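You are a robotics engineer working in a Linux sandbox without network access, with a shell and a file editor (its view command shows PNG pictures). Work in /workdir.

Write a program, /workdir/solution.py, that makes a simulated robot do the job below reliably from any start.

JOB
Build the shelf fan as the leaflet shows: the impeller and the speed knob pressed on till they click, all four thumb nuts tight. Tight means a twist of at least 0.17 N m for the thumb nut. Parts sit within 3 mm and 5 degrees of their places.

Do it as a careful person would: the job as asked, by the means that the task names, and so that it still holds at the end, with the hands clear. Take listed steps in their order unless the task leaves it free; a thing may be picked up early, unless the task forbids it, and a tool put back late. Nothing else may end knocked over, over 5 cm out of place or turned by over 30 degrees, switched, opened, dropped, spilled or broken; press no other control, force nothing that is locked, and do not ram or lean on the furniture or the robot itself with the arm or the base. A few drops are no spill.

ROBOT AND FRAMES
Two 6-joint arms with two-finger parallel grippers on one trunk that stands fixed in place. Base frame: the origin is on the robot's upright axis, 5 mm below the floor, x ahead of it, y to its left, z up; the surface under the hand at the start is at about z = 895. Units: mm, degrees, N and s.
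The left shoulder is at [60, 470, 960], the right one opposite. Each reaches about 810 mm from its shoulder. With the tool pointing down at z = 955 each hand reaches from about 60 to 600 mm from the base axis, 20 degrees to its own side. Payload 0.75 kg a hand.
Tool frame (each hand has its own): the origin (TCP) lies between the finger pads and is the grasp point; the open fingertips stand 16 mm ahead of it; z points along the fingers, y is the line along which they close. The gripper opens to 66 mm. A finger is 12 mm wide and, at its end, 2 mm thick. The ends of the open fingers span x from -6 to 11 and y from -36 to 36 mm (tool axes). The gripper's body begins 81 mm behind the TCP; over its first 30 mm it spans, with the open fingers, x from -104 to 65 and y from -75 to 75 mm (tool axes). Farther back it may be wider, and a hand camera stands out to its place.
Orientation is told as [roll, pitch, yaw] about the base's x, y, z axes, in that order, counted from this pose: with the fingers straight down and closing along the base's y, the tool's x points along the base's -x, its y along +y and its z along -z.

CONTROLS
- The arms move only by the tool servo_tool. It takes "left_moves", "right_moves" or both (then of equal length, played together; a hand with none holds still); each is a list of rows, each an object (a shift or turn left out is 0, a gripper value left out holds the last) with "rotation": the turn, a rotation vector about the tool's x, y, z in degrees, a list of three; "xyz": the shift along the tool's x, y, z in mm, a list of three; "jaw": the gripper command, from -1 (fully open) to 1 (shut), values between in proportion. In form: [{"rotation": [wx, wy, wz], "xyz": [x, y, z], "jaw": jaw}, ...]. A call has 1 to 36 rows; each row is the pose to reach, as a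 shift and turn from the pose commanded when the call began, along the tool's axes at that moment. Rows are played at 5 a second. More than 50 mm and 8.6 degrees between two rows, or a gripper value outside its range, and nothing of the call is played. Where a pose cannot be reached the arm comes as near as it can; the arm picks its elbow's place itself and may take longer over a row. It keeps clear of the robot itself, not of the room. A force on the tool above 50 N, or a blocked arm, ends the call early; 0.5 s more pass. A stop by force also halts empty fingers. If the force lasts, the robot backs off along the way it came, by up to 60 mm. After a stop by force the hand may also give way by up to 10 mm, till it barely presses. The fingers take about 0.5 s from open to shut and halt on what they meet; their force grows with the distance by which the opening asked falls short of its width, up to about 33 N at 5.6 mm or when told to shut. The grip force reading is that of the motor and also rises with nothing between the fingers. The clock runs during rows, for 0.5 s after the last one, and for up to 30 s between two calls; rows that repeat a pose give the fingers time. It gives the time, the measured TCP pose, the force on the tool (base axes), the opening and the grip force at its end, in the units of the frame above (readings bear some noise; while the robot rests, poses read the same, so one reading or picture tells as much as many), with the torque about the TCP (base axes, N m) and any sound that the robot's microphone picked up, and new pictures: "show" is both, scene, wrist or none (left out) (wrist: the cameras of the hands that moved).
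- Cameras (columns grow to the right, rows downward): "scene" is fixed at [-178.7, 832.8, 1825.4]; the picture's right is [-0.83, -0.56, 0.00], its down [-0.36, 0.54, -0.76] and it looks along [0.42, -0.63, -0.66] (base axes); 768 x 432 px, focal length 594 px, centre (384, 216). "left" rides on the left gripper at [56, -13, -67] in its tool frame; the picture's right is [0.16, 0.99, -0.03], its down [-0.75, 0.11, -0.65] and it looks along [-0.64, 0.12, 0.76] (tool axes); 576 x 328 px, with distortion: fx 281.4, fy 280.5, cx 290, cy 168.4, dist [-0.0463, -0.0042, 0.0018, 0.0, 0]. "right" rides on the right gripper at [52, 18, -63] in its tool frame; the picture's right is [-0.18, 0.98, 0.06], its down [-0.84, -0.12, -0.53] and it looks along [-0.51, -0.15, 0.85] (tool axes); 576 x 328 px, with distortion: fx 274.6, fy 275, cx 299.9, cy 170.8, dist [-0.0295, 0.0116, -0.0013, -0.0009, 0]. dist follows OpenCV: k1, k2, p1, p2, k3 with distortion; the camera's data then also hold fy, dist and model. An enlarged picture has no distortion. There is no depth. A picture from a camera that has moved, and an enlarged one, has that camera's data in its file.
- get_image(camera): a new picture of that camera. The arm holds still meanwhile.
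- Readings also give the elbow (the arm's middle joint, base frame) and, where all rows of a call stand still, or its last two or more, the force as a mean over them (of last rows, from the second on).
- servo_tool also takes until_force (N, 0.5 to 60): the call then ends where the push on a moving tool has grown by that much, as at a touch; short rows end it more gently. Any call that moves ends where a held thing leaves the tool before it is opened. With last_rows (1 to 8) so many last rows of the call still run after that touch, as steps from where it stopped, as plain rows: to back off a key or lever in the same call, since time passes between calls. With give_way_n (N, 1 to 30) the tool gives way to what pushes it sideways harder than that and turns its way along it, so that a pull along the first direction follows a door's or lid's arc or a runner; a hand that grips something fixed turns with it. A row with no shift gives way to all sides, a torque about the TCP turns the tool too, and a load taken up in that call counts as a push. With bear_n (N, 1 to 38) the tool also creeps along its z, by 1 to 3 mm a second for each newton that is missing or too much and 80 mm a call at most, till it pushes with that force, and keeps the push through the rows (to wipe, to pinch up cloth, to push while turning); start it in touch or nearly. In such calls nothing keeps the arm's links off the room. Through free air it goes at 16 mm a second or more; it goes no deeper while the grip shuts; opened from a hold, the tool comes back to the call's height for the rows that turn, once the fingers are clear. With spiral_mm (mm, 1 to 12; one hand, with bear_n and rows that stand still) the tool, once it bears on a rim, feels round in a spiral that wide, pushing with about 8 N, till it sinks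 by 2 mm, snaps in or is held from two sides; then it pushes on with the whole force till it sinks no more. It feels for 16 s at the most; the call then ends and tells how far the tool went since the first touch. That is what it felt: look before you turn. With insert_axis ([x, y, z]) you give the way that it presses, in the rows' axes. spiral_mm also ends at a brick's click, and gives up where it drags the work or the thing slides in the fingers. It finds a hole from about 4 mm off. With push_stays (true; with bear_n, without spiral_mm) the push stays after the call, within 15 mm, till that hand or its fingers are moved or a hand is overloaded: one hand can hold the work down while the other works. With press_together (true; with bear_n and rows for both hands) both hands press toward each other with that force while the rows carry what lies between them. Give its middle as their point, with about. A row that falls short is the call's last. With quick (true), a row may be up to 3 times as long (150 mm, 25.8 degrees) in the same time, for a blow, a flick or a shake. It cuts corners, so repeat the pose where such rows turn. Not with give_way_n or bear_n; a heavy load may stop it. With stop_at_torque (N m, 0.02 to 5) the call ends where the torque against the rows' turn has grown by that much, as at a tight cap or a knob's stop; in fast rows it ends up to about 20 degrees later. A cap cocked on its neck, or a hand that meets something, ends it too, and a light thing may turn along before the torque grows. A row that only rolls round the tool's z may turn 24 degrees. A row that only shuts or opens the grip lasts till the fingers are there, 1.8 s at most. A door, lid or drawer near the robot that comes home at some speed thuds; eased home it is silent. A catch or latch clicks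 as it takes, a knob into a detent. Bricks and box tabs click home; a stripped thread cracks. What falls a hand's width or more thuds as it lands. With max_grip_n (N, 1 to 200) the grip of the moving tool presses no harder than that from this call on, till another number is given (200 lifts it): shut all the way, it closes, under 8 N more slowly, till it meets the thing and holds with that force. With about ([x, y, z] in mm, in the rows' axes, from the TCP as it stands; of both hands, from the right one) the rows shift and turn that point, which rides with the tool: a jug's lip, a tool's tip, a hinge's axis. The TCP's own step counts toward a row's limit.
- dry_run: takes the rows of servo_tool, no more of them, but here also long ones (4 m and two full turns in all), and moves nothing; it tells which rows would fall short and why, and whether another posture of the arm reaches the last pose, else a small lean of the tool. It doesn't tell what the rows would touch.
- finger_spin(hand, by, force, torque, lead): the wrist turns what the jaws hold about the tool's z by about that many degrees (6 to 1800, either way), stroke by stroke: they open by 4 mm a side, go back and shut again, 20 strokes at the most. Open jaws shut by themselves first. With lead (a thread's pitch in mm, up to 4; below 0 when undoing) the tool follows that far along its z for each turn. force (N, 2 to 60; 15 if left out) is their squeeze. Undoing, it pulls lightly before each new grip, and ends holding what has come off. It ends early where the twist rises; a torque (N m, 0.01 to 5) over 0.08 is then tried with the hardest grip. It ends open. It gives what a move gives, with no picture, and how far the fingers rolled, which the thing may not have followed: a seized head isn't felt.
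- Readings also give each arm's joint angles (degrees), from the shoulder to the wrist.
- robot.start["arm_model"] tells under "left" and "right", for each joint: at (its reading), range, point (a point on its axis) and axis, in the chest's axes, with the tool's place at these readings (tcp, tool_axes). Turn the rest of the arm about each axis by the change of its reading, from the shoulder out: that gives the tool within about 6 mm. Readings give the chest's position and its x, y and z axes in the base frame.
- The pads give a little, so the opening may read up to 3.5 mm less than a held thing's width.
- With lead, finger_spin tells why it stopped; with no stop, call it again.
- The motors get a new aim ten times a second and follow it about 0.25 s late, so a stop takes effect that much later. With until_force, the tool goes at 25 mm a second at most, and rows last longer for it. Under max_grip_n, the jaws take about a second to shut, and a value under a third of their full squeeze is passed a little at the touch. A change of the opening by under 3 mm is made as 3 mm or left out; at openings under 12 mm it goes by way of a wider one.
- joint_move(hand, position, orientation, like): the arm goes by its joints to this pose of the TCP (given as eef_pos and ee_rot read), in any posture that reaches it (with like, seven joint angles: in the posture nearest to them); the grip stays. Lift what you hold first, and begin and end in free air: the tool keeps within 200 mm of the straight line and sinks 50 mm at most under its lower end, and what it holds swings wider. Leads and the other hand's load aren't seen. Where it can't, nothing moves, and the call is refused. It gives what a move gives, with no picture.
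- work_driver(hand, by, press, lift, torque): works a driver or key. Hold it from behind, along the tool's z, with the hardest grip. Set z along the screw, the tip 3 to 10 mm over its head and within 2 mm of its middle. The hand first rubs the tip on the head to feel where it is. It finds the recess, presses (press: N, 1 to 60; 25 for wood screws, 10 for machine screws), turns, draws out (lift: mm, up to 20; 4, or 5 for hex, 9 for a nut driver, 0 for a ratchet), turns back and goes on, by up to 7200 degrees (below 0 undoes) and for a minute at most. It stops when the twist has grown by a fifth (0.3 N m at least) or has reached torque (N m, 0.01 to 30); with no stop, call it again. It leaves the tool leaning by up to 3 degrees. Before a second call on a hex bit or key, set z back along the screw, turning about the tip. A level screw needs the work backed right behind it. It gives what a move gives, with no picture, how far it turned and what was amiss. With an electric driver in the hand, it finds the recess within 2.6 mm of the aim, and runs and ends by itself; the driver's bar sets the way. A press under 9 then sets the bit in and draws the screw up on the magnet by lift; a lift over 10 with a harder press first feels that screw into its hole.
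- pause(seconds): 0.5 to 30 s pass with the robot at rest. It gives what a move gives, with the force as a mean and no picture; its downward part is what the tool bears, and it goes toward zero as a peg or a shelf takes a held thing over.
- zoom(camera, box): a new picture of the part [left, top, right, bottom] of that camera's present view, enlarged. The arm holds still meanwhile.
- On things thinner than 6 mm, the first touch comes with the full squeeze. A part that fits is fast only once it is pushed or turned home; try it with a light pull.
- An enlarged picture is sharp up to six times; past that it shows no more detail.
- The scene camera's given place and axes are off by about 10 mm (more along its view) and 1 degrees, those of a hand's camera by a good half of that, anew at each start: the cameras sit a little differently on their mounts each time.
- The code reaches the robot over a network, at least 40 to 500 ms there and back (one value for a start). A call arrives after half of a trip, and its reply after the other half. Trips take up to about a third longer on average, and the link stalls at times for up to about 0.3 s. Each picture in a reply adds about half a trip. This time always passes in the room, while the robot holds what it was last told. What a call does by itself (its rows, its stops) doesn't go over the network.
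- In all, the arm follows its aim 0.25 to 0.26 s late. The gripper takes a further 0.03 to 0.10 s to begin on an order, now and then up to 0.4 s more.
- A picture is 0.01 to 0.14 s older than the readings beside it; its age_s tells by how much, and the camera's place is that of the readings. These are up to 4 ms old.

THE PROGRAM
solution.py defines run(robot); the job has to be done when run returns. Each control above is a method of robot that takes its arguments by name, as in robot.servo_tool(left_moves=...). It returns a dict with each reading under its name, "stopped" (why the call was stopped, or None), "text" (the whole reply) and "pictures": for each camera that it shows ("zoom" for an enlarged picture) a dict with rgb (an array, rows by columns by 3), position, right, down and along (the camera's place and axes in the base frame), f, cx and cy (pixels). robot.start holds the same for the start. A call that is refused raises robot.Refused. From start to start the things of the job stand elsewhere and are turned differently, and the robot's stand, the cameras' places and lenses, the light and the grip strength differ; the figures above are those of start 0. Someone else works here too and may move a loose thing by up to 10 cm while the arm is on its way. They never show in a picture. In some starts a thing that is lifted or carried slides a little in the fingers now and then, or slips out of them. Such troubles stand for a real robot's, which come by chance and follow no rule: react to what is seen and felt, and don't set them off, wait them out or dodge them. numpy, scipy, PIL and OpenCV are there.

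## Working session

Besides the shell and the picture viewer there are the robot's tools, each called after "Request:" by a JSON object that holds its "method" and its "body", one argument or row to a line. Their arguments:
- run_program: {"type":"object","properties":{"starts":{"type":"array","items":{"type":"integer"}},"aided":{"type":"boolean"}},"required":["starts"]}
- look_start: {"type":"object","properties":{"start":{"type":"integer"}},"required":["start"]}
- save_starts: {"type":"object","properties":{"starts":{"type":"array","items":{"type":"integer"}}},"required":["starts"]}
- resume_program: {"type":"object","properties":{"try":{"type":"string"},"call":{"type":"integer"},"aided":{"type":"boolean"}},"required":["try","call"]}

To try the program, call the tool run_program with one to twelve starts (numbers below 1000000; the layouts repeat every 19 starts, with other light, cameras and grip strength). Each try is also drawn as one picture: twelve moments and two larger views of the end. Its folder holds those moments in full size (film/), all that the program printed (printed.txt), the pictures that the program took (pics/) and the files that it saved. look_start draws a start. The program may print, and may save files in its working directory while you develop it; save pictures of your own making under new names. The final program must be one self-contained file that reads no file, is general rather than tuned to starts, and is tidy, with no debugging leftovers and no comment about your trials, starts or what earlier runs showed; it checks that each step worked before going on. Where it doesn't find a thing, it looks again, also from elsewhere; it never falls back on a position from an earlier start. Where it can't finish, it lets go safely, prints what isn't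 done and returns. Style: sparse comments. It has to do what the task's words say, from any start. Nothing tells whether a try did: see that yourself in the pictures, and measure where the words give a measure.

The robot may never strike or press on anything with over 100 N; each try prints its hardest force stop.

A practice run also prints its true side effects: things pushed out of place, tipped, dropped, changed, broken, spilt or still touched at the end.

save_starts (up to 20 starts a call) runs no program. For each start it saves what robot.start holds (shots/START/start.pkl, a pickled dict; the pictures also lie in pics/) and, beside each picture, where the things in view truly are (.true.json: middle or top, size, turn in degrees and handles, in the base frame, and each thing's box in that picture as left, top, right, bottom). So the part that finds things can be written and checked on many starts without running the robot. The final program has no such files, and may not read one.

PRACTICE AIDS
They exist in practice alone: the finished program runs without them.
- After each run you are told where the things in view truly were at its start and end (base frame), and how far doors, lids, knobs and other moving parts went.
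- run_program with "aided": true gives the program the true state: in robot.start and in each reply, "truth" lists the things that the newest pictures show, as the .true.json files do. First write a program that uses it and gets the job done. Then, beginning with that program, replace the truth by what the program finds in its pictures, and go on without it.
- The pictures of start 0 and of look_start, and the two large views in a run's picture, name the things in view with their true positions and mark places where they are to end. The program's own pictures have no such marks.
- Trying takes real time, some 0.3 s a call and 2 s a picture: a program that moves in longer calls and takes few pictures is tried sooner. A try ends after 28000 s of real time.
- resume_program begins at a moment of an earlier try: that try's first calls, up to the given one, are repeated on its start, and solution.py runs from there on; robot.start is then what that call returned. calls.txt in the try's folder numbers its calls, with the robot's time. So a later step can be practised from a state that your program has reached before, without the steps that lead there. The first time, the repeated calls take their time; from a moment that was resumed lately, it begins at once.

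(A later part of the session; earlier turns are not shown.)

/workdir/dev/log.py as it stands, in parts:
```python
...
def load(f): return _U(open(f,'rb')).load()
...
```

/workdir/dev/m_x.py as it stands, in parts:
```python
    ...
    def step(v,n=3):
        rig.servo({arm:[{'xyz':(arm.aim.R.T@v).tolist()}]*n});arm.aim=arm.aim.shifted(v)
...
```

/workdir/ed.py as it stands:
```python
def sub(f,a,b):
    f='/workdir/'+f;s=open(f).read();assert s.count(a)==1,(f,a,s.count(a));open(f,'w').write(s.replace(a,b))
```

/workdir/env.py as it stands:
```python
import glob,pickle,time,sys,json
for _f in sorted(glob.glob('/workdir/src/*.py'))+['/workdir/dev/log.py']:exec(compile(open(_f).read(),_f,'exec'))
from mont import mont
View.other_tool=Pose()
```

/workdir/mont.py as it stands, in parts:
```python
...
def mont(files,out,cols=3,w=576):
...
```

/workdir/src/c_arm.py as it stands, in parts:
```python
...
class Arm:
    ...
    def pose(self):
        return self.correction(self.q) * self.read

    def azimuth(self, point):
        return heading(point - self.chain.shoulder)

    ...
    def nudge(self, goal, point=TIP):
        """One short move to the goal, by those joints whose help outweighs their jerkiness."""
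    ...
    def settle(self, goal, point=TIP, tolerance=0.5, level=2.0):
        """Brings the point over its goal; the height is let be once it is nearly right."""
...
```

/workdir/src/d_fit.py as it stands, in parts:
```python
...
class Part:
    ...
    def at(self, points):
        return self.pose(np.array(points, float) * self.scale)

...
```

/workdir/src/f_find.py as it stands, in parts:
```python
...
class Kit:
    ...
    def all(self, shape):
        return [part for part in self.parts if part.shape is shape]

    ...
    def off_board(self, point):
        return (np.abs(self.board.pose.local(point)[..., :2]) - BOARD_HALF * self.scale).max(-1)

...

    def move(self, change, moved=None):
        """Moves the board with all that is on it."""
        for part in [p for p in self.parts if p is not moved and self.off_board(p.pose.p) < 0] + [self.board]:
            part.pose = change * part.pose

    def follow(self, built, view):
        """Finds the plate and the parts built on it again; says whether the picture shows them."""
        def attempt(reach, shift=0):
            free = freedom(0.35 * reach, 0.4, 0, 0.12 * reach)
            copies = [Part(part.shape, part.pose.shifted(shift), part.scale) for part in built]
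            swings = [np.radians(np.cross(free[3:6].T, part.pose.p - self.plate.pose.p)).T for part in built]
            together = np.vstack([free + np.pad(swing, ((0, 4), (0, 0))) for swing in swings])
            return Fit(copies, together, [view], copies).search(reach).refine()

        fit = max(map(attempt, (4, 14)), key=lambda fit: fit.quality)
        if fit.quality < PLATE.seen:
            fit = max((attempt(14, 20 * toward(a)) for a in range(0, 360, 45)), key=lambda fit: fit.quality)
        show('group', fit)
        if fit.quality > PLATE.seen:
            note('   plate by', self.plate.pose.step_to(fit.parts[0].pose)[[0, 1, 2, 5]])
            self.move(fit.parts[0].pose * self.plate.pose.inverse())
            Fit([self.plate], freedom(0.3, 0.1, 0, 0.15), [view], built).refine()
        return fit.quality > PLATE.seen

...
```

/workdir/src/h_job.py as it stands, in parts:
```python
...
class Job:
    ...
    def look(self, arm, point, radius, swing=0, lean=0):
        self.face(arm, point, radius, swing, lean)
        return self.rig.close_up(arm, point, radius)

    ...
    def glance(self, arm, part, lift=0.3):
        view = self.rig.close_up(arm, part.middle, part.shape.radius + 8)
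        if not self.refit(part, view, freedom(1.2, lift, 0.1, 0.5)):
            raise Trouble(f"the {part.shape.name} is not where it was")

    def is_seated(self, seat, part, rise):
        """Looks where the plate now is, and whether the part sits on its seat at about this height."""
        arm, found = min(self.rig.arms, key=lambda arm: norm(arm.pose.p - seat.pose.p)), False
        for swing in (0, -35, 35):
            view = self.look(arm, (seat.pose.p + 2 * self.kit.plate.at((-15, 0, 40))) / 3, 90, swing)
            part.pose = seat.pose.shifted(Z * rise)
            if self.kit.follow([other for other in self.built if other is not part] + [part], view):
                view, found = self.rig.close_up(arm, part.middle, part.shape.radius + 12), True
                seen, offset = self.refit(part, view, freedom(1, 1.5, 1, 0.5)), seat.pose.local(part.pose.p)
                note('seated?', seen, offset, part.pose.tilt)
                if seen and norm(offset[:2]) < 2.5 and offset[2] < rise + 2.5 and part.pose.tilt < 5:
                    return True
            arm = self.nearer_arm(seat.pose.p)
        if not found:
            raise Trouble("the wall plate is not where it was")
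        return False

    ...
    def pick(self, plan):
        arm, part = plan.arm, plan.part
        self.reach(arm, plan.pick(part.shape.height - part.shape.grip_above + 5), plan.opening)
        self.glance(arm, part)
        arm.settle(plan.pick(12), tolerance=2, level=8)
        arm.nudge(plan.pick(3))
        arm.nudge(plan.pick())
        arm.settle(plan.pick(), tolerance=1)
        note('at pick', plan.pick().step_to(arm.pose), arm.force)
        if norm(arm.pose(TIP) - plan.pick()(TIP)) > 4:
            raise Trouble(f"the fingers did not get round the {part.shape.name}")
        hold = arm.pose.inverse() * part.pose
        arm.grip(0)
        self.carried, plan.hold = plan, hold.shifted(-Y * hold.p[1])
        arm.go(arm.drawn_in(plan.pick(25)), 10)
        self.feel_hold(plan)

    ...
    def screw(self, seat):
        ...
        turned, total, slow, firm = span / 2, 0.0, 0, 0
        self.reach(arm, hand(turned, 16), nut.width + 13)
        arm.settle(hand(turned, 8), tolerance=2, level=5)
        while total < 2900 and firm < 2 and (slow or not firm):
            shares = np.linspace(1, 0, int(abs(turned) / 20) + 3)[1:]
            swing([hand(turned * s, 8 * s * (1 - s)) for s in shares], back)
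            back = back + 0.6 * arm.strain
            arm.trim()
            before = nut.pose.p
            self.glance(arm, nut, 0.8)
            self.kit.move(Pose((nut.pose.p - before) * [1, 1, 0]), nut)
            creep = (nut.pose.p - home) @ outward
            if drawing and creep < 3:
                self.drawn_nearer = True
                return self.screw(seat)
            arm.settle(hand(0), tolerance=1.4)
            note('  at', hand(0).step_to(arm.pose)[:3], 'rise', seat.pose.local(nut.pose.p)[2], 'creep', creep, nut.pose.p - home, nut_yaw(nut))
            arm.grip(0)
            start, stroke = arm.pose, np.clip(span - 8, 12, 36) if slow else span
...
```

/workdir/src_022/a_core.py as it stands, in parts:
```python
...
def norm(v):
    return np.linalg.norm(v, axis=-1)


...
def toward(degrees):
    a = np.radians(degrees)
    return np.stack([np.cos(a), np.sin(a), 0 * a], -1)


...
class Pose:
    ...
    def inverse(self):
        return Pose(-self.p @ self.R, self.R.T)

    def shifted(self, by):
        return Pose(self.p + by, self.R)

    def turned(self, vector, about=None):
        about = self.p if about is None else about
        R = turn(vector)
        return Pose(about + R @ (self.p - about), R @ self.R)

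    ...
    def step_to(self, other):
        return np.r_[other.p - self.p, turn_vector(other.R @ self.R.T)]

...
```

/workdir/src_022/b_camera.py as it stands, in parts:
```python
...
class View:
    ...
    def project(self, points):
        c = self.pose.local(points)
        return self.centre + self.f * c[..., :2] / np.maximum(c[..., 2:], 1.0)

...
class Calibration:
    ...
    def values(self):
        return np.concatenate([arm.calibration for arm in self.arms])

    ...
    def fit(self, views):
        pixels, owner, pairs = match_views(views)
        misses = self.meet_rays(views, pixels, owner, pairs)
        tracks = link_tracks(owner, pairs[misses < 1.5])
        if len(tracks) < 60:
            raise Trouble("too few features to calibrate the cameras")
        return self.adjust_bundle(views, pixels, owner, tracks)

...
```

View /workdir/pics/m.png

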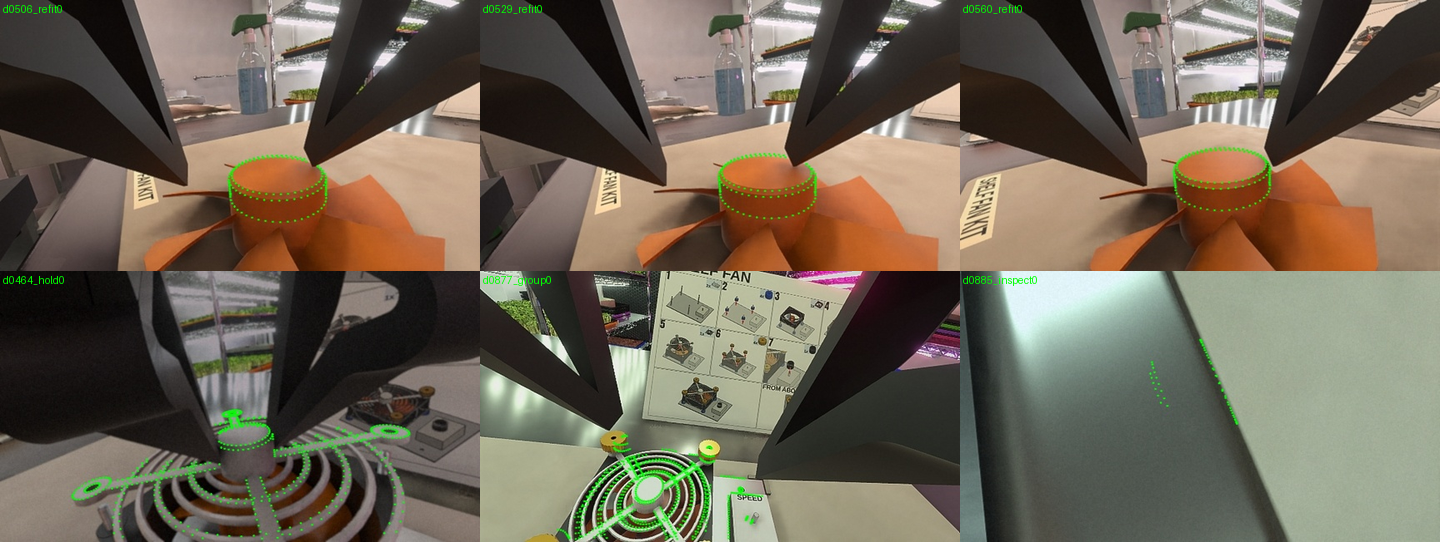

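```bash
cd /workdir && python - <<'E'
from ed import sub
J='src/h_job.py';F='src/f_find.py'
sub(F,'''    def move(self, change, moved=None):
        """Moves the board with all that is on it."""
        for part in [p for p in self.parts if p is not moved and self.off_board(p.pose.p) < 0] + [self.board]:
            part.pose = change * part.pose
''','''    def move(self, step, moved=None):
        """Moves the board with all that is on it by this step of the plate."""
        pivot = self.plate.pose.p
        for part in [p for p in self.parts if p is not moved and self.off_board(p.pose.p) < 0] + [self.board]:
            part.pose = part.pose.turned(step[3:], pivot).shifted(step[:3])
''')
sub(F,'self.move(fit.parts[0].pose * self.plate.pose.inverse())','self.move(self.plate.pose.step_to(fit.parts[0].pose))')
sub(J,'self.kit.move(Pose((nut.pose.p - before) * [1, 1, 0]), nut)','self.kit.move(before.step_to(nut.pose) * [1, 1, 0, 0, 0, 0], nut)')
sub(J,'            before = nut.pose.p\n','            before = nut.pose\n')
sub(J,'''        for swing in (0, -35, 35):
            view = self.look(arm, (seat.pose.p + 2 * self.kit.plate.at((-15, 0, 40))) / 3, 90, swing)
''','''        for swing in (0, -35, 35):
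            inward, ahead = 0.6 * (self.kit.plate.at((-15, 0, 40)) - seat.pose.p), toward(arm.azimuth(seat.pose.p) + swing)
            view = self.look(arm, seat.pose.p + inward - ahead * max(0, inward @ ahead), 90, swing)
''')
sub(J,'''plan.pick(part.shape.height - part.shape.grip_above + 5), plan.opening)
        self.glance(arm, part)
        arm.settle(plan.pick(12), tolerance=2, level=8)
        arm.nudge(plan.pick(3))
        arm.nudge(plan.pick())
''','''plan.pick(max(26, part.shape.height - part.shape.grip_above + 5)), plan.opening)
        self.glance(arm, part)
        arm.settle(plan.pick(20), tolerance=2, level=8)
        for rise in (10, 3, 0):
            arm.nudge(plan.pick(rise))
''')
E
cat > t_search.py <<'E'
exec(open('env.py').read())
import re
def truth(job,views,shape):
    T={tuple(t['centre']):t for v in views for t in v.truth}
    P=[t for t in T.values() if t['name']=='wall plate']
    off=job.kit.plate.pose.p-(P[0]['centre'][:2]+P[0]['foot_top_z'][:1]) if P else 0
    return [(np.array(c)+off,t['tilt']) for c,t in T.items() if t['name'].endswith(shape.name) and all(norm(p.middle-c)>14 for p in job.kit.all(shape))]
def files(pat):return sorted(glob.glob(f'runs/{pat}/search_*.pkl'),key=lambda f:(f.split('/')[1],int(re.findall(r'\d+',f)[-1])))
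if __name__=='__main__':
  ims=[]
  for f in sys.argv[1:]:
    job,views,shape,point=load(f'runs/{f}.pkl');T=truth(job,views,shape)
    for v in views:
        im=v.rgb.copy()
        for c,_ in T:cv2.circle(im,tuple(v.project(c).astype(int)),28,(0,255,0),1)
        n='/tmp/s%d.jpg'%len(ims);cv2.imwrite(n,im[::-1,::-1,::-1]);ims.append(n)
  mont(ims,'pics/m.png',4,400)
E
python t_search.py 023_start69/search_155 023_start69/search_561 023_start69/search_709 023_start69/search_826 023_start59/search_95 023_start60/search_329 || ls runs/023_start69/search* runs/023_start59/search*
```

```text
(no output)
```

View /workdir/pics/m.png

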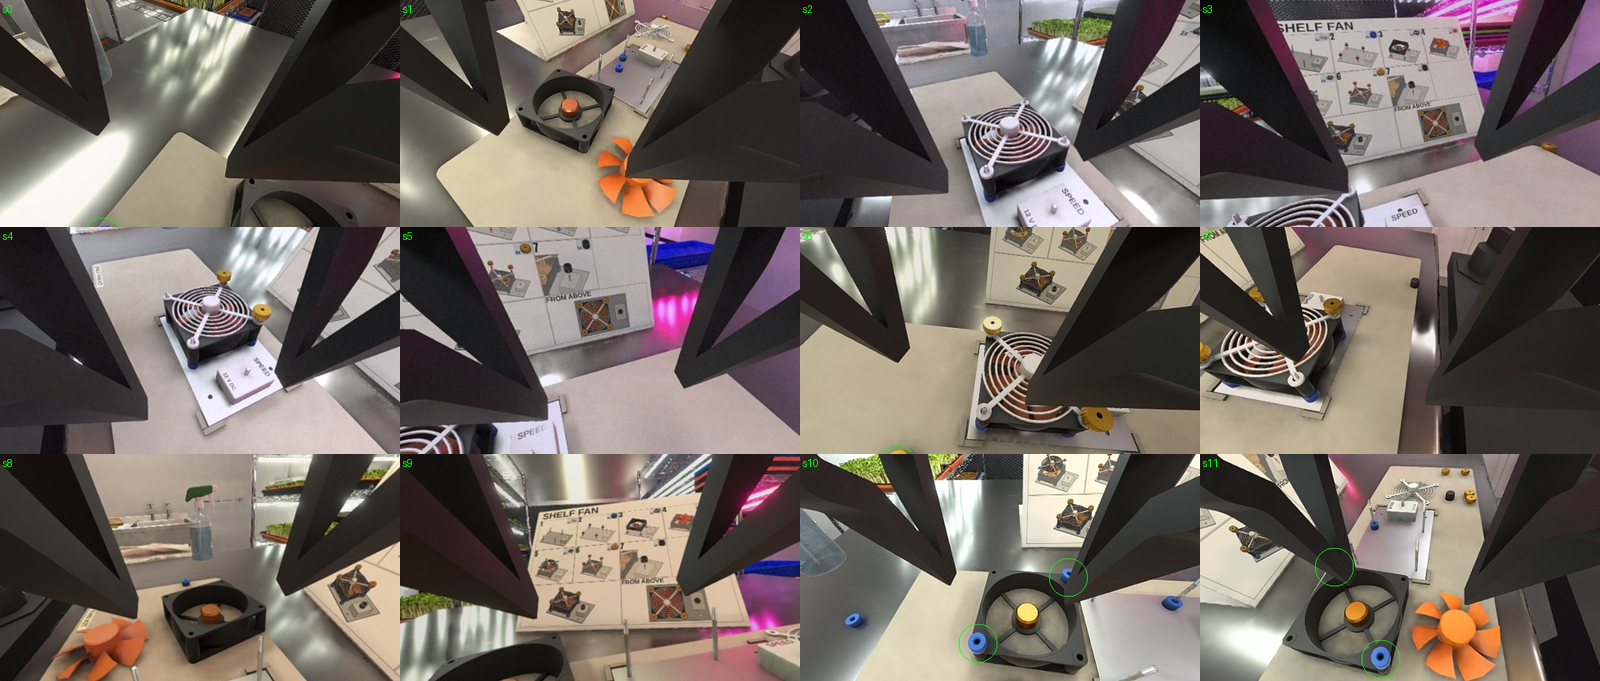

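```bash
cd /workdir && wc -l src/*.py dev/*.py && cat src/a_core.py src/b_camera.py src/c_arm.py
```

```text
   160 src/a_core.py
   220 src/b_camera.py
   295 src/c_arm.py
   222 src/d_fit.py
    77 src/e_shapes.py
   239 src/f_find.py
   233 src/g_plan.py
   435 src/h_job.py
   126 dev/base0.py
    20 dev/common.py
    41 dev/drop.py
    74 dev/log.py
    23 dev/m_a.py
    13 dev/m_b.py
    24 dev/m_c.py
    34 dev/m_collect.py
    10 dev/m_survey.py
    12 dev/m_x.py
    44 dev/shapes.py
  2302 total
"""Builds the shelf fan: spacers, frame, impeller, guard, thumb nuts, speed knob."""
import cv2
import numpy as np
from scipy.linalg import block_diag
from scipy.ndimage import gaussian_filter1d, maximum_filter
from scipy.spatial.transform import Rotation

X, Y, Z = np.eye(3)
DOWN = np.diag([-1.0, 1.0, -1.0])
JOINTS = [0, 1, 3, 4, 5, 6]
OPENING = 66.0
TIP = np.array([2.7, 0.0, 16.0])


class Trouble(Exception):
    """A step did not work out."""


class Missing(Trouble):
    """A part is nowhere to be seen."""


# ---------------------------------------------------------------- geometry

def norm(v):
    return np.linalg.norm(v, axis=-1)


def unit(v):
    return v / np.maximum(norm(v), 1e-12)[..., None]


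def turn(vector):
    return Rotation.from_rotvec(vector, degrees=True).as_matrix()


def turn_vector(matrix):
    return Rotation.from_matrix(matrix).as_rotvec(degrees=True)


def turn_between(a, b):
    return turn(unit(np.cross(a, b)) * angle(a, b))


def angle(a, b):
    return np.degrees(np.arctan2(norm(np.cross(a, b)), np.sum(a * b, axis=-1)))


def heading(v):
    return np.degrees(np.arctan2(v[1], v[0]))


def toward(degrees):
    a = np.radians(degrees)
    return np.stack([np.cos(a), np.sin(a), 0 * a], -1)


def wrap(degrees, period=360.0):
    return (degrees + period / 2) % period - period / 2


def skew(v):
    return np.cross(np.eye(3), v[..., None, :])


class Pose:
    def __init__(self, p=(0, 0, 0), R=np.eye(3)):
        self.p, self.R = np.array(p, float), np.array(R, float)

    def __mul__(self, other):
        return Pose(self(other.p), self.R @ other.R)

    def __call__(self, points):
        return np.asarray(points, float) @ self.R.T + self.p

    def local(self, points):
        return (np.asarray(points, float) - self.p) @ self.R

    def inverse(self):
        return Pose(-self.p @ self.R, self.R.T)

    def shifted(self, by):
        return Pose(self.p + by, self.R)

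    def turned(self, vector, about=None):
        about = self.p if about is None else about
        R = turn(vector)
        return Pose(about + R @ (self.p - about), R @ self.R)

    def moved(self, step):
        return self.turned(step[3:6]).shifted(step[:3])

    def step_to(self, other):
        return np.r_[other.p - self.p, turn_vector(other.R @ self.R.T)]

    @property
    def axis(self):
        return self.R[:, 2]

    @property
    def tilt(self):
        return angle(self.axis, Z)

    @property
    def yaw(self):
        return heading(self.R[:, 0])


def leaning(lean, azimuth, roll=0.0):
    """Tool axes with the fingers leaning out towards the azimuth."""
    return turn(Z * azimuth) @ turn(X * roll) @ turn(-Y * lean) @ DOWN


class Chain:
    """Forward and inverse kinematics of one arm."""

    def __init__(self, start, side):
        model = start["arm_model"][side]
        chest = Pose(start["chest position"], np.array(start["chest axes"]).T)
        self.rest = np.array(model["at"])[JOINTS]
        self.low, self.high = np.array(model["range"])[JOINTS].T
        self.points = chest(np.array(model["point"])[JOINTS])
        self.axes = unit(np.array(model["axis"])[JOINTS] @ chest.R.T)
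        self.cross = skew(self.axes)
        axes = Rotation.from_matrix(chest.R @ np.array(model["tool_axes"]).T)
        self.tool = Pose(chest(model["tcp"]), axes.as_matrix())
        self.shoulder = self.points[1]

    def links(self, q):
        a = np.radians(q - self.rest)[:, None, None]
        turns = np.eye(3) + np.sin(a) * self.cross + (1 - np.cos(a)) * (self.cross @ self.cross)
        R, t, points, axes = np.eye(3), np.zeros(3), [], []
        for point, axis, Q in zip(self.points, self.axes, turns):
            points.append(R @ point + t)
            axes.append(R @ axis)
            t, R = t + R @ (point - Q @ point), R @ Q
        return Pose(t, R) * self.tool, np.array(points), np.array(axes)

    def forward(self, q):
        return self.links(q)[0]

    def levers(self, q):
        """The lever of the hand's weight about each joint."""
        pose, points, axes = self.links(q)
        return -np.cross(axes, pose.p - 120 * pose.axis - points)[:, 2]

    def jacobian(self, q, point=(0, 0, 0)):
        pose, points, axes = self.links(q)
        return pose, np.vstack([np.radians(np.cross(axes, pose(point) - points)).T, axes.T])

    def solve(self, goal, q):
        """Joint angles near q for the goal, or None."""
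        for _ in range(30):
            pose, J = self.jacobian(q)
            error = pose.step_to(goal)
            if np.abs(error).max() < 2e-3:
                return q
            step = np.linalg.solve(J.T @ J + 1e-4 * np.eye(6), J.T @ error)
            q = np.clip(q + step * min(1, 25 / np.abs(step).max()), self.low, self.high)
        return None


# ---------------------------------------------------------------- cameras and calibration

# Per arm: six joint offsets, four sags under gravity, the camera's shift and turn on its mount.
CALIBRATION_SPREAD = np.r_[1, .5, .5, 3, 2, 5, [.08] * 4, 4, 4, 7, [.35] * 3]


def joint_error(chain, q, calibration):
    return calibration[:6] + np.r_[0, calibration[6:10] * chain.levers(q)[1:5] / [400, 300, 100, 100], 0]


def in_gripper(points, width, margin=0.0):
    """Which points, in tool axes, lie in the fingers or the gripper's body."""
    x, y, back = points[..., 0], np.abs(points[..., 1]) - width / 2, TIP[2] - points[..., 2]
    finger = ((back > -margin) & (back < 100) & (y > np.interp(back, [0, 45], [0, 5]) - margin)
              & (y < np.interp(back, [0, 32, 42, 60], [2.5, 16, 26, 30]) + margin)
              & (np.abs(x - TIP[0]) < np.interp(back, [0, 60], [4.7, 28]) - 0.25 * np.maximum(y - 0.11 * back, 0) + margin))
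    body = ((back > 95 - margin) & (back < 240) & (np.abs(points[..., 1]) < 75 + margin)
            & (x < 36 + margin) & (x > np.where(np.abs(points[..., 1]) < 25, -104, -36) - margin))
    return finger | body


class View:
    """One picture of a hand camera, without distortion, and the state it was taken in."""

    def __init__(self, arm, picture):
        self.arm, self.q, self.read_tool, self.width = arm, arm.q, arm.read, arm.width
        self.other_tool = arm.rig.other(arm).pose
        self.f = float(picture["f"])
        self.centre = np.array([picture["cx"], picture["cy"]]) - 0.5
        self.rgb = np.ascontiguousarray(picture["rgb"], np.uint8)
        self.size = np.array(self.rgb.shape[1::-1])
        if picture.get("dist") is not None:
            K = np.array([[self.f, 0, self.centre[0]], [0, self.f, self.centre[1]], [0, 0, 1]])
            lens = K.copy()
            lens[1, 1] = picture["fy"]
            maps = cv2.initUndistortRectifyMap(lens, np.array(picture["dist"], float), None, K,
                                               tuple(self.size), cv2.CV_32FC1)
            self.rgb = cv2.remap(self.rgb, *maps, cv2.INTER_CUBIC, borderMode=cv2.BORDER_REPLICATE)
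        axes = np.array([picture[k] for k in ("right", "down", "along")]).T
        self.read = Pose(picture["position"], Rotation.from_matrix(axes).as_matrix())
        self.place()

    def pose_for(self, calibration):
        mount = Pose(calibration[10:13], turn(calibration[13:]))
        return self.arm.correction(self.q, calibration) * self.read * mount

    def place(self):
        self.pose = self.pose_for(self.arm.calibration)

    def sensitivity(self):
        """How the camera's pose changes with each number of its arm's calibration."""
        c = self.arm.calibration
        return np.array([self.pose.step_to(self.pose_for(c + d)) for d in 0.01 * np.eye(len(c))]).T * 100

    def project(self, points):
        c = self.pose.local(points)
        return self.centre + self.f * c[..., :2] / np.maximum(c[..., 2:], 1.0)

    def slopes(self, points):
        """Pixels per mm of each point, and per step of the camera's pose."""
        c = self.pose.local(points)
        depth = np.maximum(c[:, 2], 1.0)[:, None, None]
        by_point = (self.pose.R.T[:2] - c[:, :2, None] / depth * self.pose.axis) * self.f / depth
        return by_point, np.concatenate([-by_point, np.radians(by_point @ skew(points - self.pose.p))], 2)

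    def rays(self, pixels):
        xy = (np.asarray(pixels, float) - self.centre) / self.f
        return unit(np.concatenate([xy, np.ones_like(xy[..., :1])], -1) @ self.pose.R.T)

    def frames(self, points, border=3):
        uv = self.project(points)
        return (self.pose.local(points)[..., 2] > 15) & np.all((uv > border) & (uv < self.size - 1 - border), -1)

    def behind_fingers(self, rays, reach=140.0):
        tool = self.arm.correction(self.q) * self.read_tool
        depths = np.minimum(np.arange(24, 140, 2.5), np.asarray(reach)[..., None])
        sight = tool.local(self.pose.p) + (rays @ tool.R)[..., None, :] * depths[..., None]
        return in_gripper(sight, self.width, 1.0).any(-1)

    def behind_hands(self, points):
        rays = points - self.pose.p
        sight = self.other_tool.local(self.pose.p + rays[..., None, :] * np.linspace(0.2, 1, 25)[:, None])
        return self.behind_fingers(unit(rays), norm(rays)) | in_gripper(sight, OPENING, 3.0).any(-1)

    def finger_mask(self):
        """The pixels that the camera's own fingers cover."""
        hit = self.behind_fingers(self.rays(np.stack(np.meshgrid(*[np.arange(1.5, n, 4) for n in self.size]), -1)))
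        return cv2.resize(np.uint8(255) * hit, tuple(self.size)) > 0


def features(view):
    grey = cv2.cvtColor(view.rgb, cv2.COLOR_RGB2GRAY)
    sift = cv2.SIFT_create(1200, contrastThreshold=0.02, enable_precise_upscale=True)
    keys, codes = sift.detectAndCompute(grey, (~view.finger_mask()).astype(np.uint8))
    if len(keys) < 3:
        return np.zeros((3, 2)), np.zeros((3, 128), np.float32)
    return np.array([k.pt for k in keys]), np.sqrt(codes / codes.sum(1, keepdims=True))


def match_views(views):
    """All features' pixels and view numbers, and the pairs that look alike, best first."""
    found = [features(v) for v in views]
    first = np.cumsum([0] + [len(uv) for uv, _ in found])
    pairs, costs = [], []
    for i, (_, a) in enumerate(found):
        for j, (_, b) in enumerate(found[:i]):
            if angle(views[i].pose.axis, views[j].pose.axis) > 75:
                continue
            cost, rows = 2 - 2 * a @ b.T, np.arange(len(a))
            best = cost.argmin(1)
            mutual, lowest = cost.argmin(0)[best] == rows, cost[rows, best]
            cost[rows, best] = 9
            good = mutual & (lowest < 0.55 * cost.min(1))
            pairs.append(np.c_[first[i] + rows[good], first[j] + best[good]])
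            costs.append(lowest[good])
    owner = np.repeat(np.arange(len(views)), np.diff(first))
    return np.vstack([uv for uv, _ in found]), owner, np.vstack(pairs)[np.argsort(np.concatenate(costs))]


def link_tracks(owner, pairs):
    tracks = {}
    for a, b in pairs:
        one, two = tracks.get(a, [a]), tracks.get(b, [b])
        if not set(owner[one]) & set(owner[two]):
            tracks.update(dict.fromkeys(one + two, one + two))
    return [t for key, t in tracks.items() if key == t[0] and len(t) >= 3]


class Calibration:
    """Finds both arms' joint offsets and camera mounts from features seen in many views."""

    def __init__(self, arms):
        self.arms = arms
        self.prior = np.diag(np.tile(CALIBRATION_SPREAD, 2) ** -2.0)
        self.expected = np.zeros(len(self.prior))

    @property
    def values(self):
        return np.concatenate([arm.calibration for arm in self.arms])

    @property
    def pull(self):
        return self.prior @ (self.expected - self.values)

    def keep(self, information):
        """Makes the present values, known this well, the starting point of later fits."""
        self.prior, self.expected = information, self.values

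    def shift(self, step, views):
        for arm, part in zip(self.arms, np.split(step, 2)):
            arm.calibration = arm.calibration + part
        for view in views:
            view.place()

    def sensitivity(self, view):
        own = view.sensitivity()
        return np.hstack([own * (arm is view.arm) for arm in self.arms])

    def fit(self, views):
        pixels, owner, pairs = match_views(views)
        misses = self.meet_rays(views, pixels, owner, pairs)
        tracks = link_tracks(owner, pairs[misses < 1.5])
        if len(tracks) < 60:
            raise Trouble("too few features to calibrate the cameras")
        return self.adjust_bundle(views, pixels, owner, tracks)

    def meet_rays(self, views, pixels, owner, pairs):
        i, j = owner[pairs].T
        G = np.array([self.sensitivity(v) for v in views])
        for softness in (20, 15, 10, 7, 5, 3, 2, 1.5, 1, 1, 0.7):
            rays = np.vstack([v.rays(pixels[owner == k]) for k, v in enumerate(views)])
            places = np.array([v.pose.p for v in views])
            a, b, base = rays[pairs[:, 0]], rays[pairs[:, 1]], places[j] - places[i]
            size = views[0].f / (np.hypot(norm(np.cross(base, a)), norm(np.cross(base, b))) + 5)
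            normal = np.cross(a, b)
            miss = np.sum(base * normal, 1) * size
            by_i = np.c_[-normal, np.radians(np.cross(a, np.cross(b, base)))]
            by_j = np.c_[normal, np.radians(np.cross(b, np.cross(base, a)))]
            J = (np.einsum("nk,nkm->nm", by_i, G[i]) + np.einsum("nk,nkm->nm", by_j, G[j])) * size[:, None]
            weight = 0.1 / softness ** 2 / (1 + (miss / softness) ** 2) ** 2
            H, g = J.T @ (J * weight[:, None]) + self.prior, J.T @ (weight * miss) - self.pull
            self.shift(-np.linalg.solve(H, g), views)
        return np.abs(miss)

    def adjust_bundle(self, views, pixels, owner, tracks):
        seen = np.concatenate(tracks)
        point = np.repeat(np.arange(len(tracks)), [len(t) for t in tracks])[np.argsort(seen)]
        pixels, owner = pixels[np.sort(seen)], owner[np.sort(seen)]

        def total(values):
            out = np.zeros((len(tracks),) + values.shape[1:])
            np.add.at(out, point, values)
            return out

        rays = np.vstack([v.rays(pixels[owner == k]) for k, v in enumerate(views)])
        guess = np.array([v.pose.p for v in views])[owner] + 600 * rays
        across = 1.00001 * np.eye(3) - rays[:, :, None] * rays[:, None]
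        points = np.linalg.solve(total(across), total(across @ guess[:, :, None]))[:, :, 0]
        G = np.array([self.sensitivity(v) for v in views])[owner]
        for softness in (2, 2, 1.5, 1, 1, 0.7, 0.7, 0.6, 0.6, 0.6):
            shares = [points[point[owner == k]] for k in range(len(views))]
< truncated lines 385-386 >
... zip(views, shares)]))
            ahead = np.concatenate([v.pose.local(p)[:, 2] > 60 for v, p in zip(views, shares)])
            w = (ahead / 0.6 / (1 + (norm(miss) / softness) ** 2) ** 0.75)[:, None, None]
            A, B, r = w * by_pose @ G, w * by_point, w * miss[:, :, None]
            Bt, flat = B.transpose(0, 2, 1), A.reshape(-1, A.shape[2])
            inverse = np.linalg.inv(total(Bt @ B) + 1e-5 * np.eye(3))
            mixed, pull = total(Bt @ A), total(Bt @ r)
            gain = inverse @ mixed
            information = flat.T @ flat + self.prior - np.einsum("nki,nkj->ij", mixed, gain)
            g = flat.T @ r.ravel() - self.pull - np.einsum("nki,nk->i", gain, pull[:, :, 0])
            step = -np.linalg.solve(information, g)
            points = points - (inverse @ pull)[:, :, 0] - gain @ step
            self.shift(step, views)
        self.keep(information)
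        good = total((norm(miss) < 1.0) * ahead) >= 3
        return points[good & (np.trace(inverse, axis1=1, axis2=2) < 25)]


# ---------------------------------------------------------------- arms

WRIST = 200.0
STRETCH = 596.0
SINKING = np.array([0, 1.0, 0.6, 0, -1.6, 0])
STIFFNESS = np.array([30, 78, 50, 15, 28, 3])
JERK, REVERSAL_JERK = np.array([[0.5, 0.25, 0.2, 0.04, 0.04, 0.04], [0.9, 2.0, 0.8, 0.08, 0.08, 0.05]])


def jaw(width):
    return float(np.clip(1 - 2 * width / OPENING, -1, 1))


class Arm:
    """One arm, moved by true poses; allows for its joint offsets, sag and friction."""

    def __init__(self, rig, start, side):
        self.rig, self.side, self.chain = rig, side, Chain(start, side)
        self.sign = np.sign(self.chain.shoulder[1])
        self.calibration = np.zeros(len(CALIBRATION_SPREAD))
        self.slack, self.lead, self.offset = np.zeros((3, 6))
        self.take(start)
        self.aim = self.read

    def take(self, reply):
        def reading(name):
            return np.array(reply[f"{self.side}_{name}"], float)

        axes = Rotation.from_euler("xyz", reading("ee_rot"), degrees=True).as_matrix() @ DOWN
        self.read, self.width = Pose(reading("eef_pos"), axes), float(reading("grip_width"))
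        self.force, self.torque = reading("ft_force"), reading("ft_torque")
        q = reading("joint angles")[JOINTS]
        pose, J = self.chain.jacobian(q)
        self.q = q + np.linalg.solve(J.T @ J + 0.3 * np.eye(6), J.T @ pose.step_to(self.read))

    def correction(self, q, calibration=None):
        calibration = self.calibration if calibration is None else calibration
        true = self.chain.forward(q + joint_error(self.chain, q, calibration))
        return true * self.chain.forward(q).inverse()

    def pose_at(self, q):
        return self.chain.forward(q + joint_error(self.chain, q, self.calibration))

    @property
    def pose(self):
        return self.correction(self.q) * self.read

    def azimuth(self, point):
        return heading(point - self.chain.shoulder)

    def stretch(self, pose):
        return norm(pose.p - WRIST * pose.axis - self.chain.shoulder)

    def drawn_in(self, pose, beyond=-2):
        """The pose, shifted towards the shoulder and set straighter until the arm can take it."""
        straighten = turn_vector(turn_between(pose.axis, leaning(10, self.azimuth(pose.p))[:, 2]))
        for share in np.linspace(0, 1, 21):
            near = pose.turned(share * straighten)
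            while self.stretch(near) > STRETCH + beyond:
                near = near.shifted(-2 * toward(self.azimuth(near.p - WRIST * near.axis)))
            if self.joints(near, stretch=np.inf) is not None:
                break
        return near

    def joints(self, goal, near=None, stretch=STRETCH):
        """The joint readings at which the tool truly has this pose, or None."""
        chain = self.chain
        if self.stretch(goal) > stretch:
            return None
        if near is None:
            swing = wrap(self.azimuth(goal.p - WRIST * goal.axis) - self.azimuth(chain.points[4]))
            near = np.array([chain.rest[0] + swing * chain.axes[0, 2], 15, 70, 0, 70, 0])
        q = chain.solve(goal, near)
        if q is None:
            return None
        q = q - joint_error(chain, q, self.calibration)
        return q if np.all((q > chain.low + 4) & (q < chain.high - 4)) and q[4] > 12 else None

    def line(self, goal, start=None, step=40.0, swing=7.5):
        start = start or self.pose
        way = start.step_to(goal)
        n = int(max(1, np.ceil(norm(way[:3]) / step), np.ceil(norm(way[3:]) / swing)))
        return [start.moved(way * i / n) for i in range(1, n + 1)]

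    def track(self, poses, start=None):
        """Joint angles along the poses; a stretch that is out of reach is bridged by the joints."""
        steps, way = [-1], [self.q if start is None else start]
        for i, pose in enumerate(poses):
            q = self.joints(pose, way[-1], STRETCH + 6)
            if q is not None:
                steps.append(i)
                way.append(q)
        if steps[-1] != len(poses) - 1:
            raise Trouble(f"the {self.side} arm can't reach {np.round(poses[-1].p)}")
        return np.array([np.interp(range(len(poses)), steps, column) for column in np.array(way).T]).T

    def dead_band(self, q):
        return self.slack * [1, abs(self.chain.levers(q)[1]) / 400, 1, 1, 1, 1]

    def led(self, track, start=None):
        """The aims for a track: each moving joint's aim runs ahead by its friction's dead band."""
        steps = np.diff(np.vstack([self.q if start is None else start, track]), axis=0)
        aims = []
        for q, step in zip(track, steps):
            moving = np.abs(step) > max(0.005, 0.03 * np.abs(step).max())
            self.lead = np.where(moving, self.dead_band(q) * np.sign(step), self.lead)
            aims.append(q + self.lead + self.offset)
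        return np.array(aims)

    @property
    def strain(self):
        """How far each joint's aim lies beyond what its friction and sag explain."""
        aim = self.chain.solve(self.aim, self.q)
        return np.zeros(6) if aim is None else aim - self.q - self.lead - self.offset

    def trim(self):
        """Takes what the joints now lag behind as the amount to allow for in the next moves."""
        self.offset = self.offset + self.strain

    def go(self, goal, step=30.0):
        return self.rig.play({self: self.led(self.track(self.line(goal, step=step) + [goal]))})

    def route(self, goal, height, pace):
        """A track to the goal by way of the given height."""
        def raised(pose):
            return self.drawn_in(pose.shifted(Z * max(0.0, height - pose.p[2])))

        end = self.joints(goal, stretch=STRETCH + 6)
        if end is None:
            raise Trouble(f"the {self.side} arm can't reach {np.round(goal.p)}")
        up = self.track(self.line(raised(self.pose), step=25))
        last = end - SINKING
        down = self.track(self.line(raised(self.pose_at(last)), self.pose_at(last), 25), last)[::-1]
        across = []
        for q in np.linspace(up[-1], down[0], int(np.abs((down[0] - up[-1]) / [4, 5, 7, 7, 7, 7]).max() / pace) + 2):
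            pose = self.pose_at(q)
            lifted = self.joints(raised(pose), q)
            across.append(q if lifted is None else lifted)
        return np.vstack([up, across, down[1:], end - np.outer((1, 0.45, 0.15, 0, 0), SINKING)])

    def travel(self, goal, height, width=None, pace=1.0):
        self.offset = self.offset / 2
        if not self.rig.play({self: self.led(self.route(goal, height, pace))}, width):
            raise Trouble(f"the {self.side} arm was stopped on its way")
        self.trim()

    def nudge(self, goal, point=TIP):
        """One short move to the goal, by those joints whose help outweighs their jerkiness."""
        J = self.chain.jacobian(self.q, point)[1] * np.array([1, 1, 0.5, 0.7, 0.7, 1])[:, None]
        wanted = J @ (self.track([goal])[0] - self.q)
        steps = [np.linalg.lstsq(J * used, wanted, rcond=1e-6)[0] * used for used in np.ndindex((2,) * 6)]
        step = min(steps, key=lambda s: norm(J @ s - wanted) ** 2 + JERK @ (s != 0) + REVERSAL_JERK @ (s * self.lead < 0))
        self.offset = self.offset + 0.7 * self.lead * (step * self.lead < 0)
        ramp = np.r_[np.linspace(0.3, 1, int(norm(goal.p - self.pose.p) / 3) + 2), 1]
        through = self.rig.play({self: self.led(self.q + np.outer(ramp, step))})
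        self.trim()
        return through

    def settle(self, goal, point=TIP, tolerance=0.5, level=2.0):
        """Brings the point over its goal; the height is let be once it is nearly right."""
        for attempt in range(7):
            miss = self.pose(point) - goal(point)
            note("   settle", miss, self.pose.step_to(goal)[3:])
            even = abs(miss[2]) < level
            if even and norm(miss[:2]) < tolerance * (1 + attempt / 8) or self.force[2] > 15:
                break
            self.nudge(goal.shifted(miss * [0.15, 0.15, 1 if even else 0.2]), point)

    def wiggle(self, middle, point):
        """Circles the point round its place in the given pose, and goes on bearing down meanwhile."""
        phases = np.arange(30, 721, 30)
        sizes = np.sin(np.radians(phases / 4))
        poses = [middle.turned(Z * 0.8 * size * np.sin(np.radians(1.5 * phase)), middle(point))
                 .shifted(1.6 * size * toward(phase)) for phase, size in zip(phases, sizes)]
        self.rig.play({self: self.led(self.track(poses))})
        self.trim()

    def bear(self, force):
        """Adds this force to what the fingertips press with."""
        step = self.chain.jacobian(self.q, TIP)[1][:3].T @ force / STIFFNESS
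        aim = self.q + self.lead + self.offset + self.strain
        return self.rig.play({self: aim + np.outer((0.35, 0.7, 1, 1, 1), step)})

    def grip(self, width, force=200):
        return self.rig.servo({self: [{"jaw": jaw(width)}]}, max_grip_n=force)


class Rig:
    """Both arms and their cameras."""

    def __init__(self, robot):
        self.robot = robot
        self.arms = [Arm(self, robot.start, side) for side in ("left", "right")]
        self.clicked = False

    def other(self, arm):
        return self.arms[arm is self.arms[0]]

    def servo(self, rows, **options):
        reply = self.robot.servo_tool(**{f"{arm.side}_moves": r for arm, r in rows.items()}, **options)
        for arm in self.arms:
            arm.take(reply)
        self.clicked |= any(sound in str(reply.get("heard")) for sound in ("snap", "click"))
        return not reply["stopped"] and "out of reach" not in reply["text"]

    def play(self, tracks, width=None, **options):
        """Sends the arms along tracks of joint angles; says whether they got through."""
        stride = 3 if options.get("quick") else 1
        aims = {arm: self.even(arm.aim, map(arm.chain.forward, track), stride) for arm, track in tracks.items()}
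        length = max(len(a) for a in aims.values())
        fingers = {} if width is None else {"jaw": jaw(width)}
        done = 0
        while done < length:
            rows, last = {arm: [] for arm in aims}, {}
            for _ in range(min(36, length - done)):
                last = {arm: a[min(done, len(a) - 1)] for arm, a in aims.items()}
                done += 1
                for arm, aim in last.items():
                    step = arm.aim.inverse() * aim
                    rows[arm].append({"xyz": step.p.tolist(), "rotation": turn_vector(step.R).tolist(), **fingers})
                if any(norm(r[-1]["rotation"]) > 165 for r in rows.values()):
                    break
            through = self.servo(rows, **options)
            for arm in aims:
                arm.aim, arm.offset = (last[arm], arm.offset) if through else (arm.read, np.zeros(6))
            if not through:
                return False
        return True

    @staticmethod
    def even(start, poses, stride):
        """Splits steps that are too long for one row."""
        out = []
        for pose in poses:
            way = start.step_to(pose)
            n = int(max(norm(way[:3]) / 48, norm(way[3:]) / 8.4) / stride) + 1
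            out += [start.moved(way * i / n) for i in range(1, n + 1)]
            start = pose
        return out

    def feel_friction(self):
        """Measures each joint's dead band by a small move there and back."""
        self.play({arm: arm.track(arm.line(Pose((440, 280 * arm.sign, 1070), leaning(20, -25 * arm.sign))))
                   for arm in self.arms})
        rest, ends = {arm: arm.chain.solve(arm.aim, arm.q) for arm in self.arms}, []
        for side in (1, -1):
            ramp = side * np.outer((0, 1, 1.8, 2.3, 2.5, 2.5), (1, 1, -1, 1, 1, 1))
            self.play({arm: q + ramp for arm, q in rest.items()})
            ends.append([arm.q for arm in self.arms])
        for arm, there, back in zip(self.arms, *ends):
            arm.slack = np.clip(2.5 - np.abs(there - back) / 2, 0.1, 1.5)
            arm.slack[1] *= 400 / abs(arm.chain.levers(back)[1])

    def picture(self, arm):
        arm.wide = View(arm, self.robot.get_image(camera=arm.side)["pictures"][arm.side])
        return arm.wide

    def close_up(self, arm, point, radius):
        """An enlarged picture of a ball round the point, as far as the camera has it in view."""
        wide = arm.wide
        c = (arm.pose * self.camera_mount(arm)).local(point)
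        depth = max(c[2], 20.0)
        middle = wide.centre + wide.f * c[:2] / depth
        half = wide.size / 2 * np.clip(2 * radius * wide.f * norm(c) / depth ** 2 / wide.size[1], 1 / 6, 0.98)
        middle = np.clip(middle, half, wide.size - half)
        box = np.r_[middle - half, middle + half].round().astype(int).tolist()
        return View(arm, self.robot.zoom(camera=arm.side, box=box)["pictures"]["zoom"])

    @staticmethod
    def camera_mount(arm):
        c = arm.calibration
        return arm.wide.read_tool.inverse() * arm.wide.read * Pose(c[10:13], turn(c[13:]))


# x, y, z, lean, azimuth and roll of the left hand; the right hand mirrors them.
SURVEY = [(215, 410, 1110, 0, 10, 0), (300, 410, 1080, 10, -15, 10), (370, 390, 1100, 0, 0, 0),
          (400, 370, 1060, 25, -45, 15), (450, 320, 1090, 5, -20, -10), (470, 280, 1080, 5, -80, 5),
          (470, 200, 1050, 20, -60, 20), (440, 130, 1060, 15, -20, -20), (400, 100, 1050, 38, -25, -5),
          (370, 90, 1060, 15, -60, 0), (320, 80, 1060, 10, -5, -18), (240, 170, 1100, 0, -15, -5),
          (300, 290, 1060, 30, -35, 10), (230, 290, 1090, 5, -40, 0)]


def survey(rig):
    views = []
    for i in range(len(SURVEY)):
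        tracks = {}
        for k, arm in enumerate(rig.arms):
            x, y, z, lean, azimuth, roll = SURVEY[(i + k * len(SURVEY) // 2) % len(SURVEY)]
            goal = Pose((x, y * arm.sign, z), leaning(lean, azimuth * arm.sign, roll * arm.sign))
            tracks[arm] = arm.track(arm.line(goal) + [goal])
        rig.play(tracks, OPENING)
        views += [rig.picture(arm) for arm in rig.arms]
    return views
```

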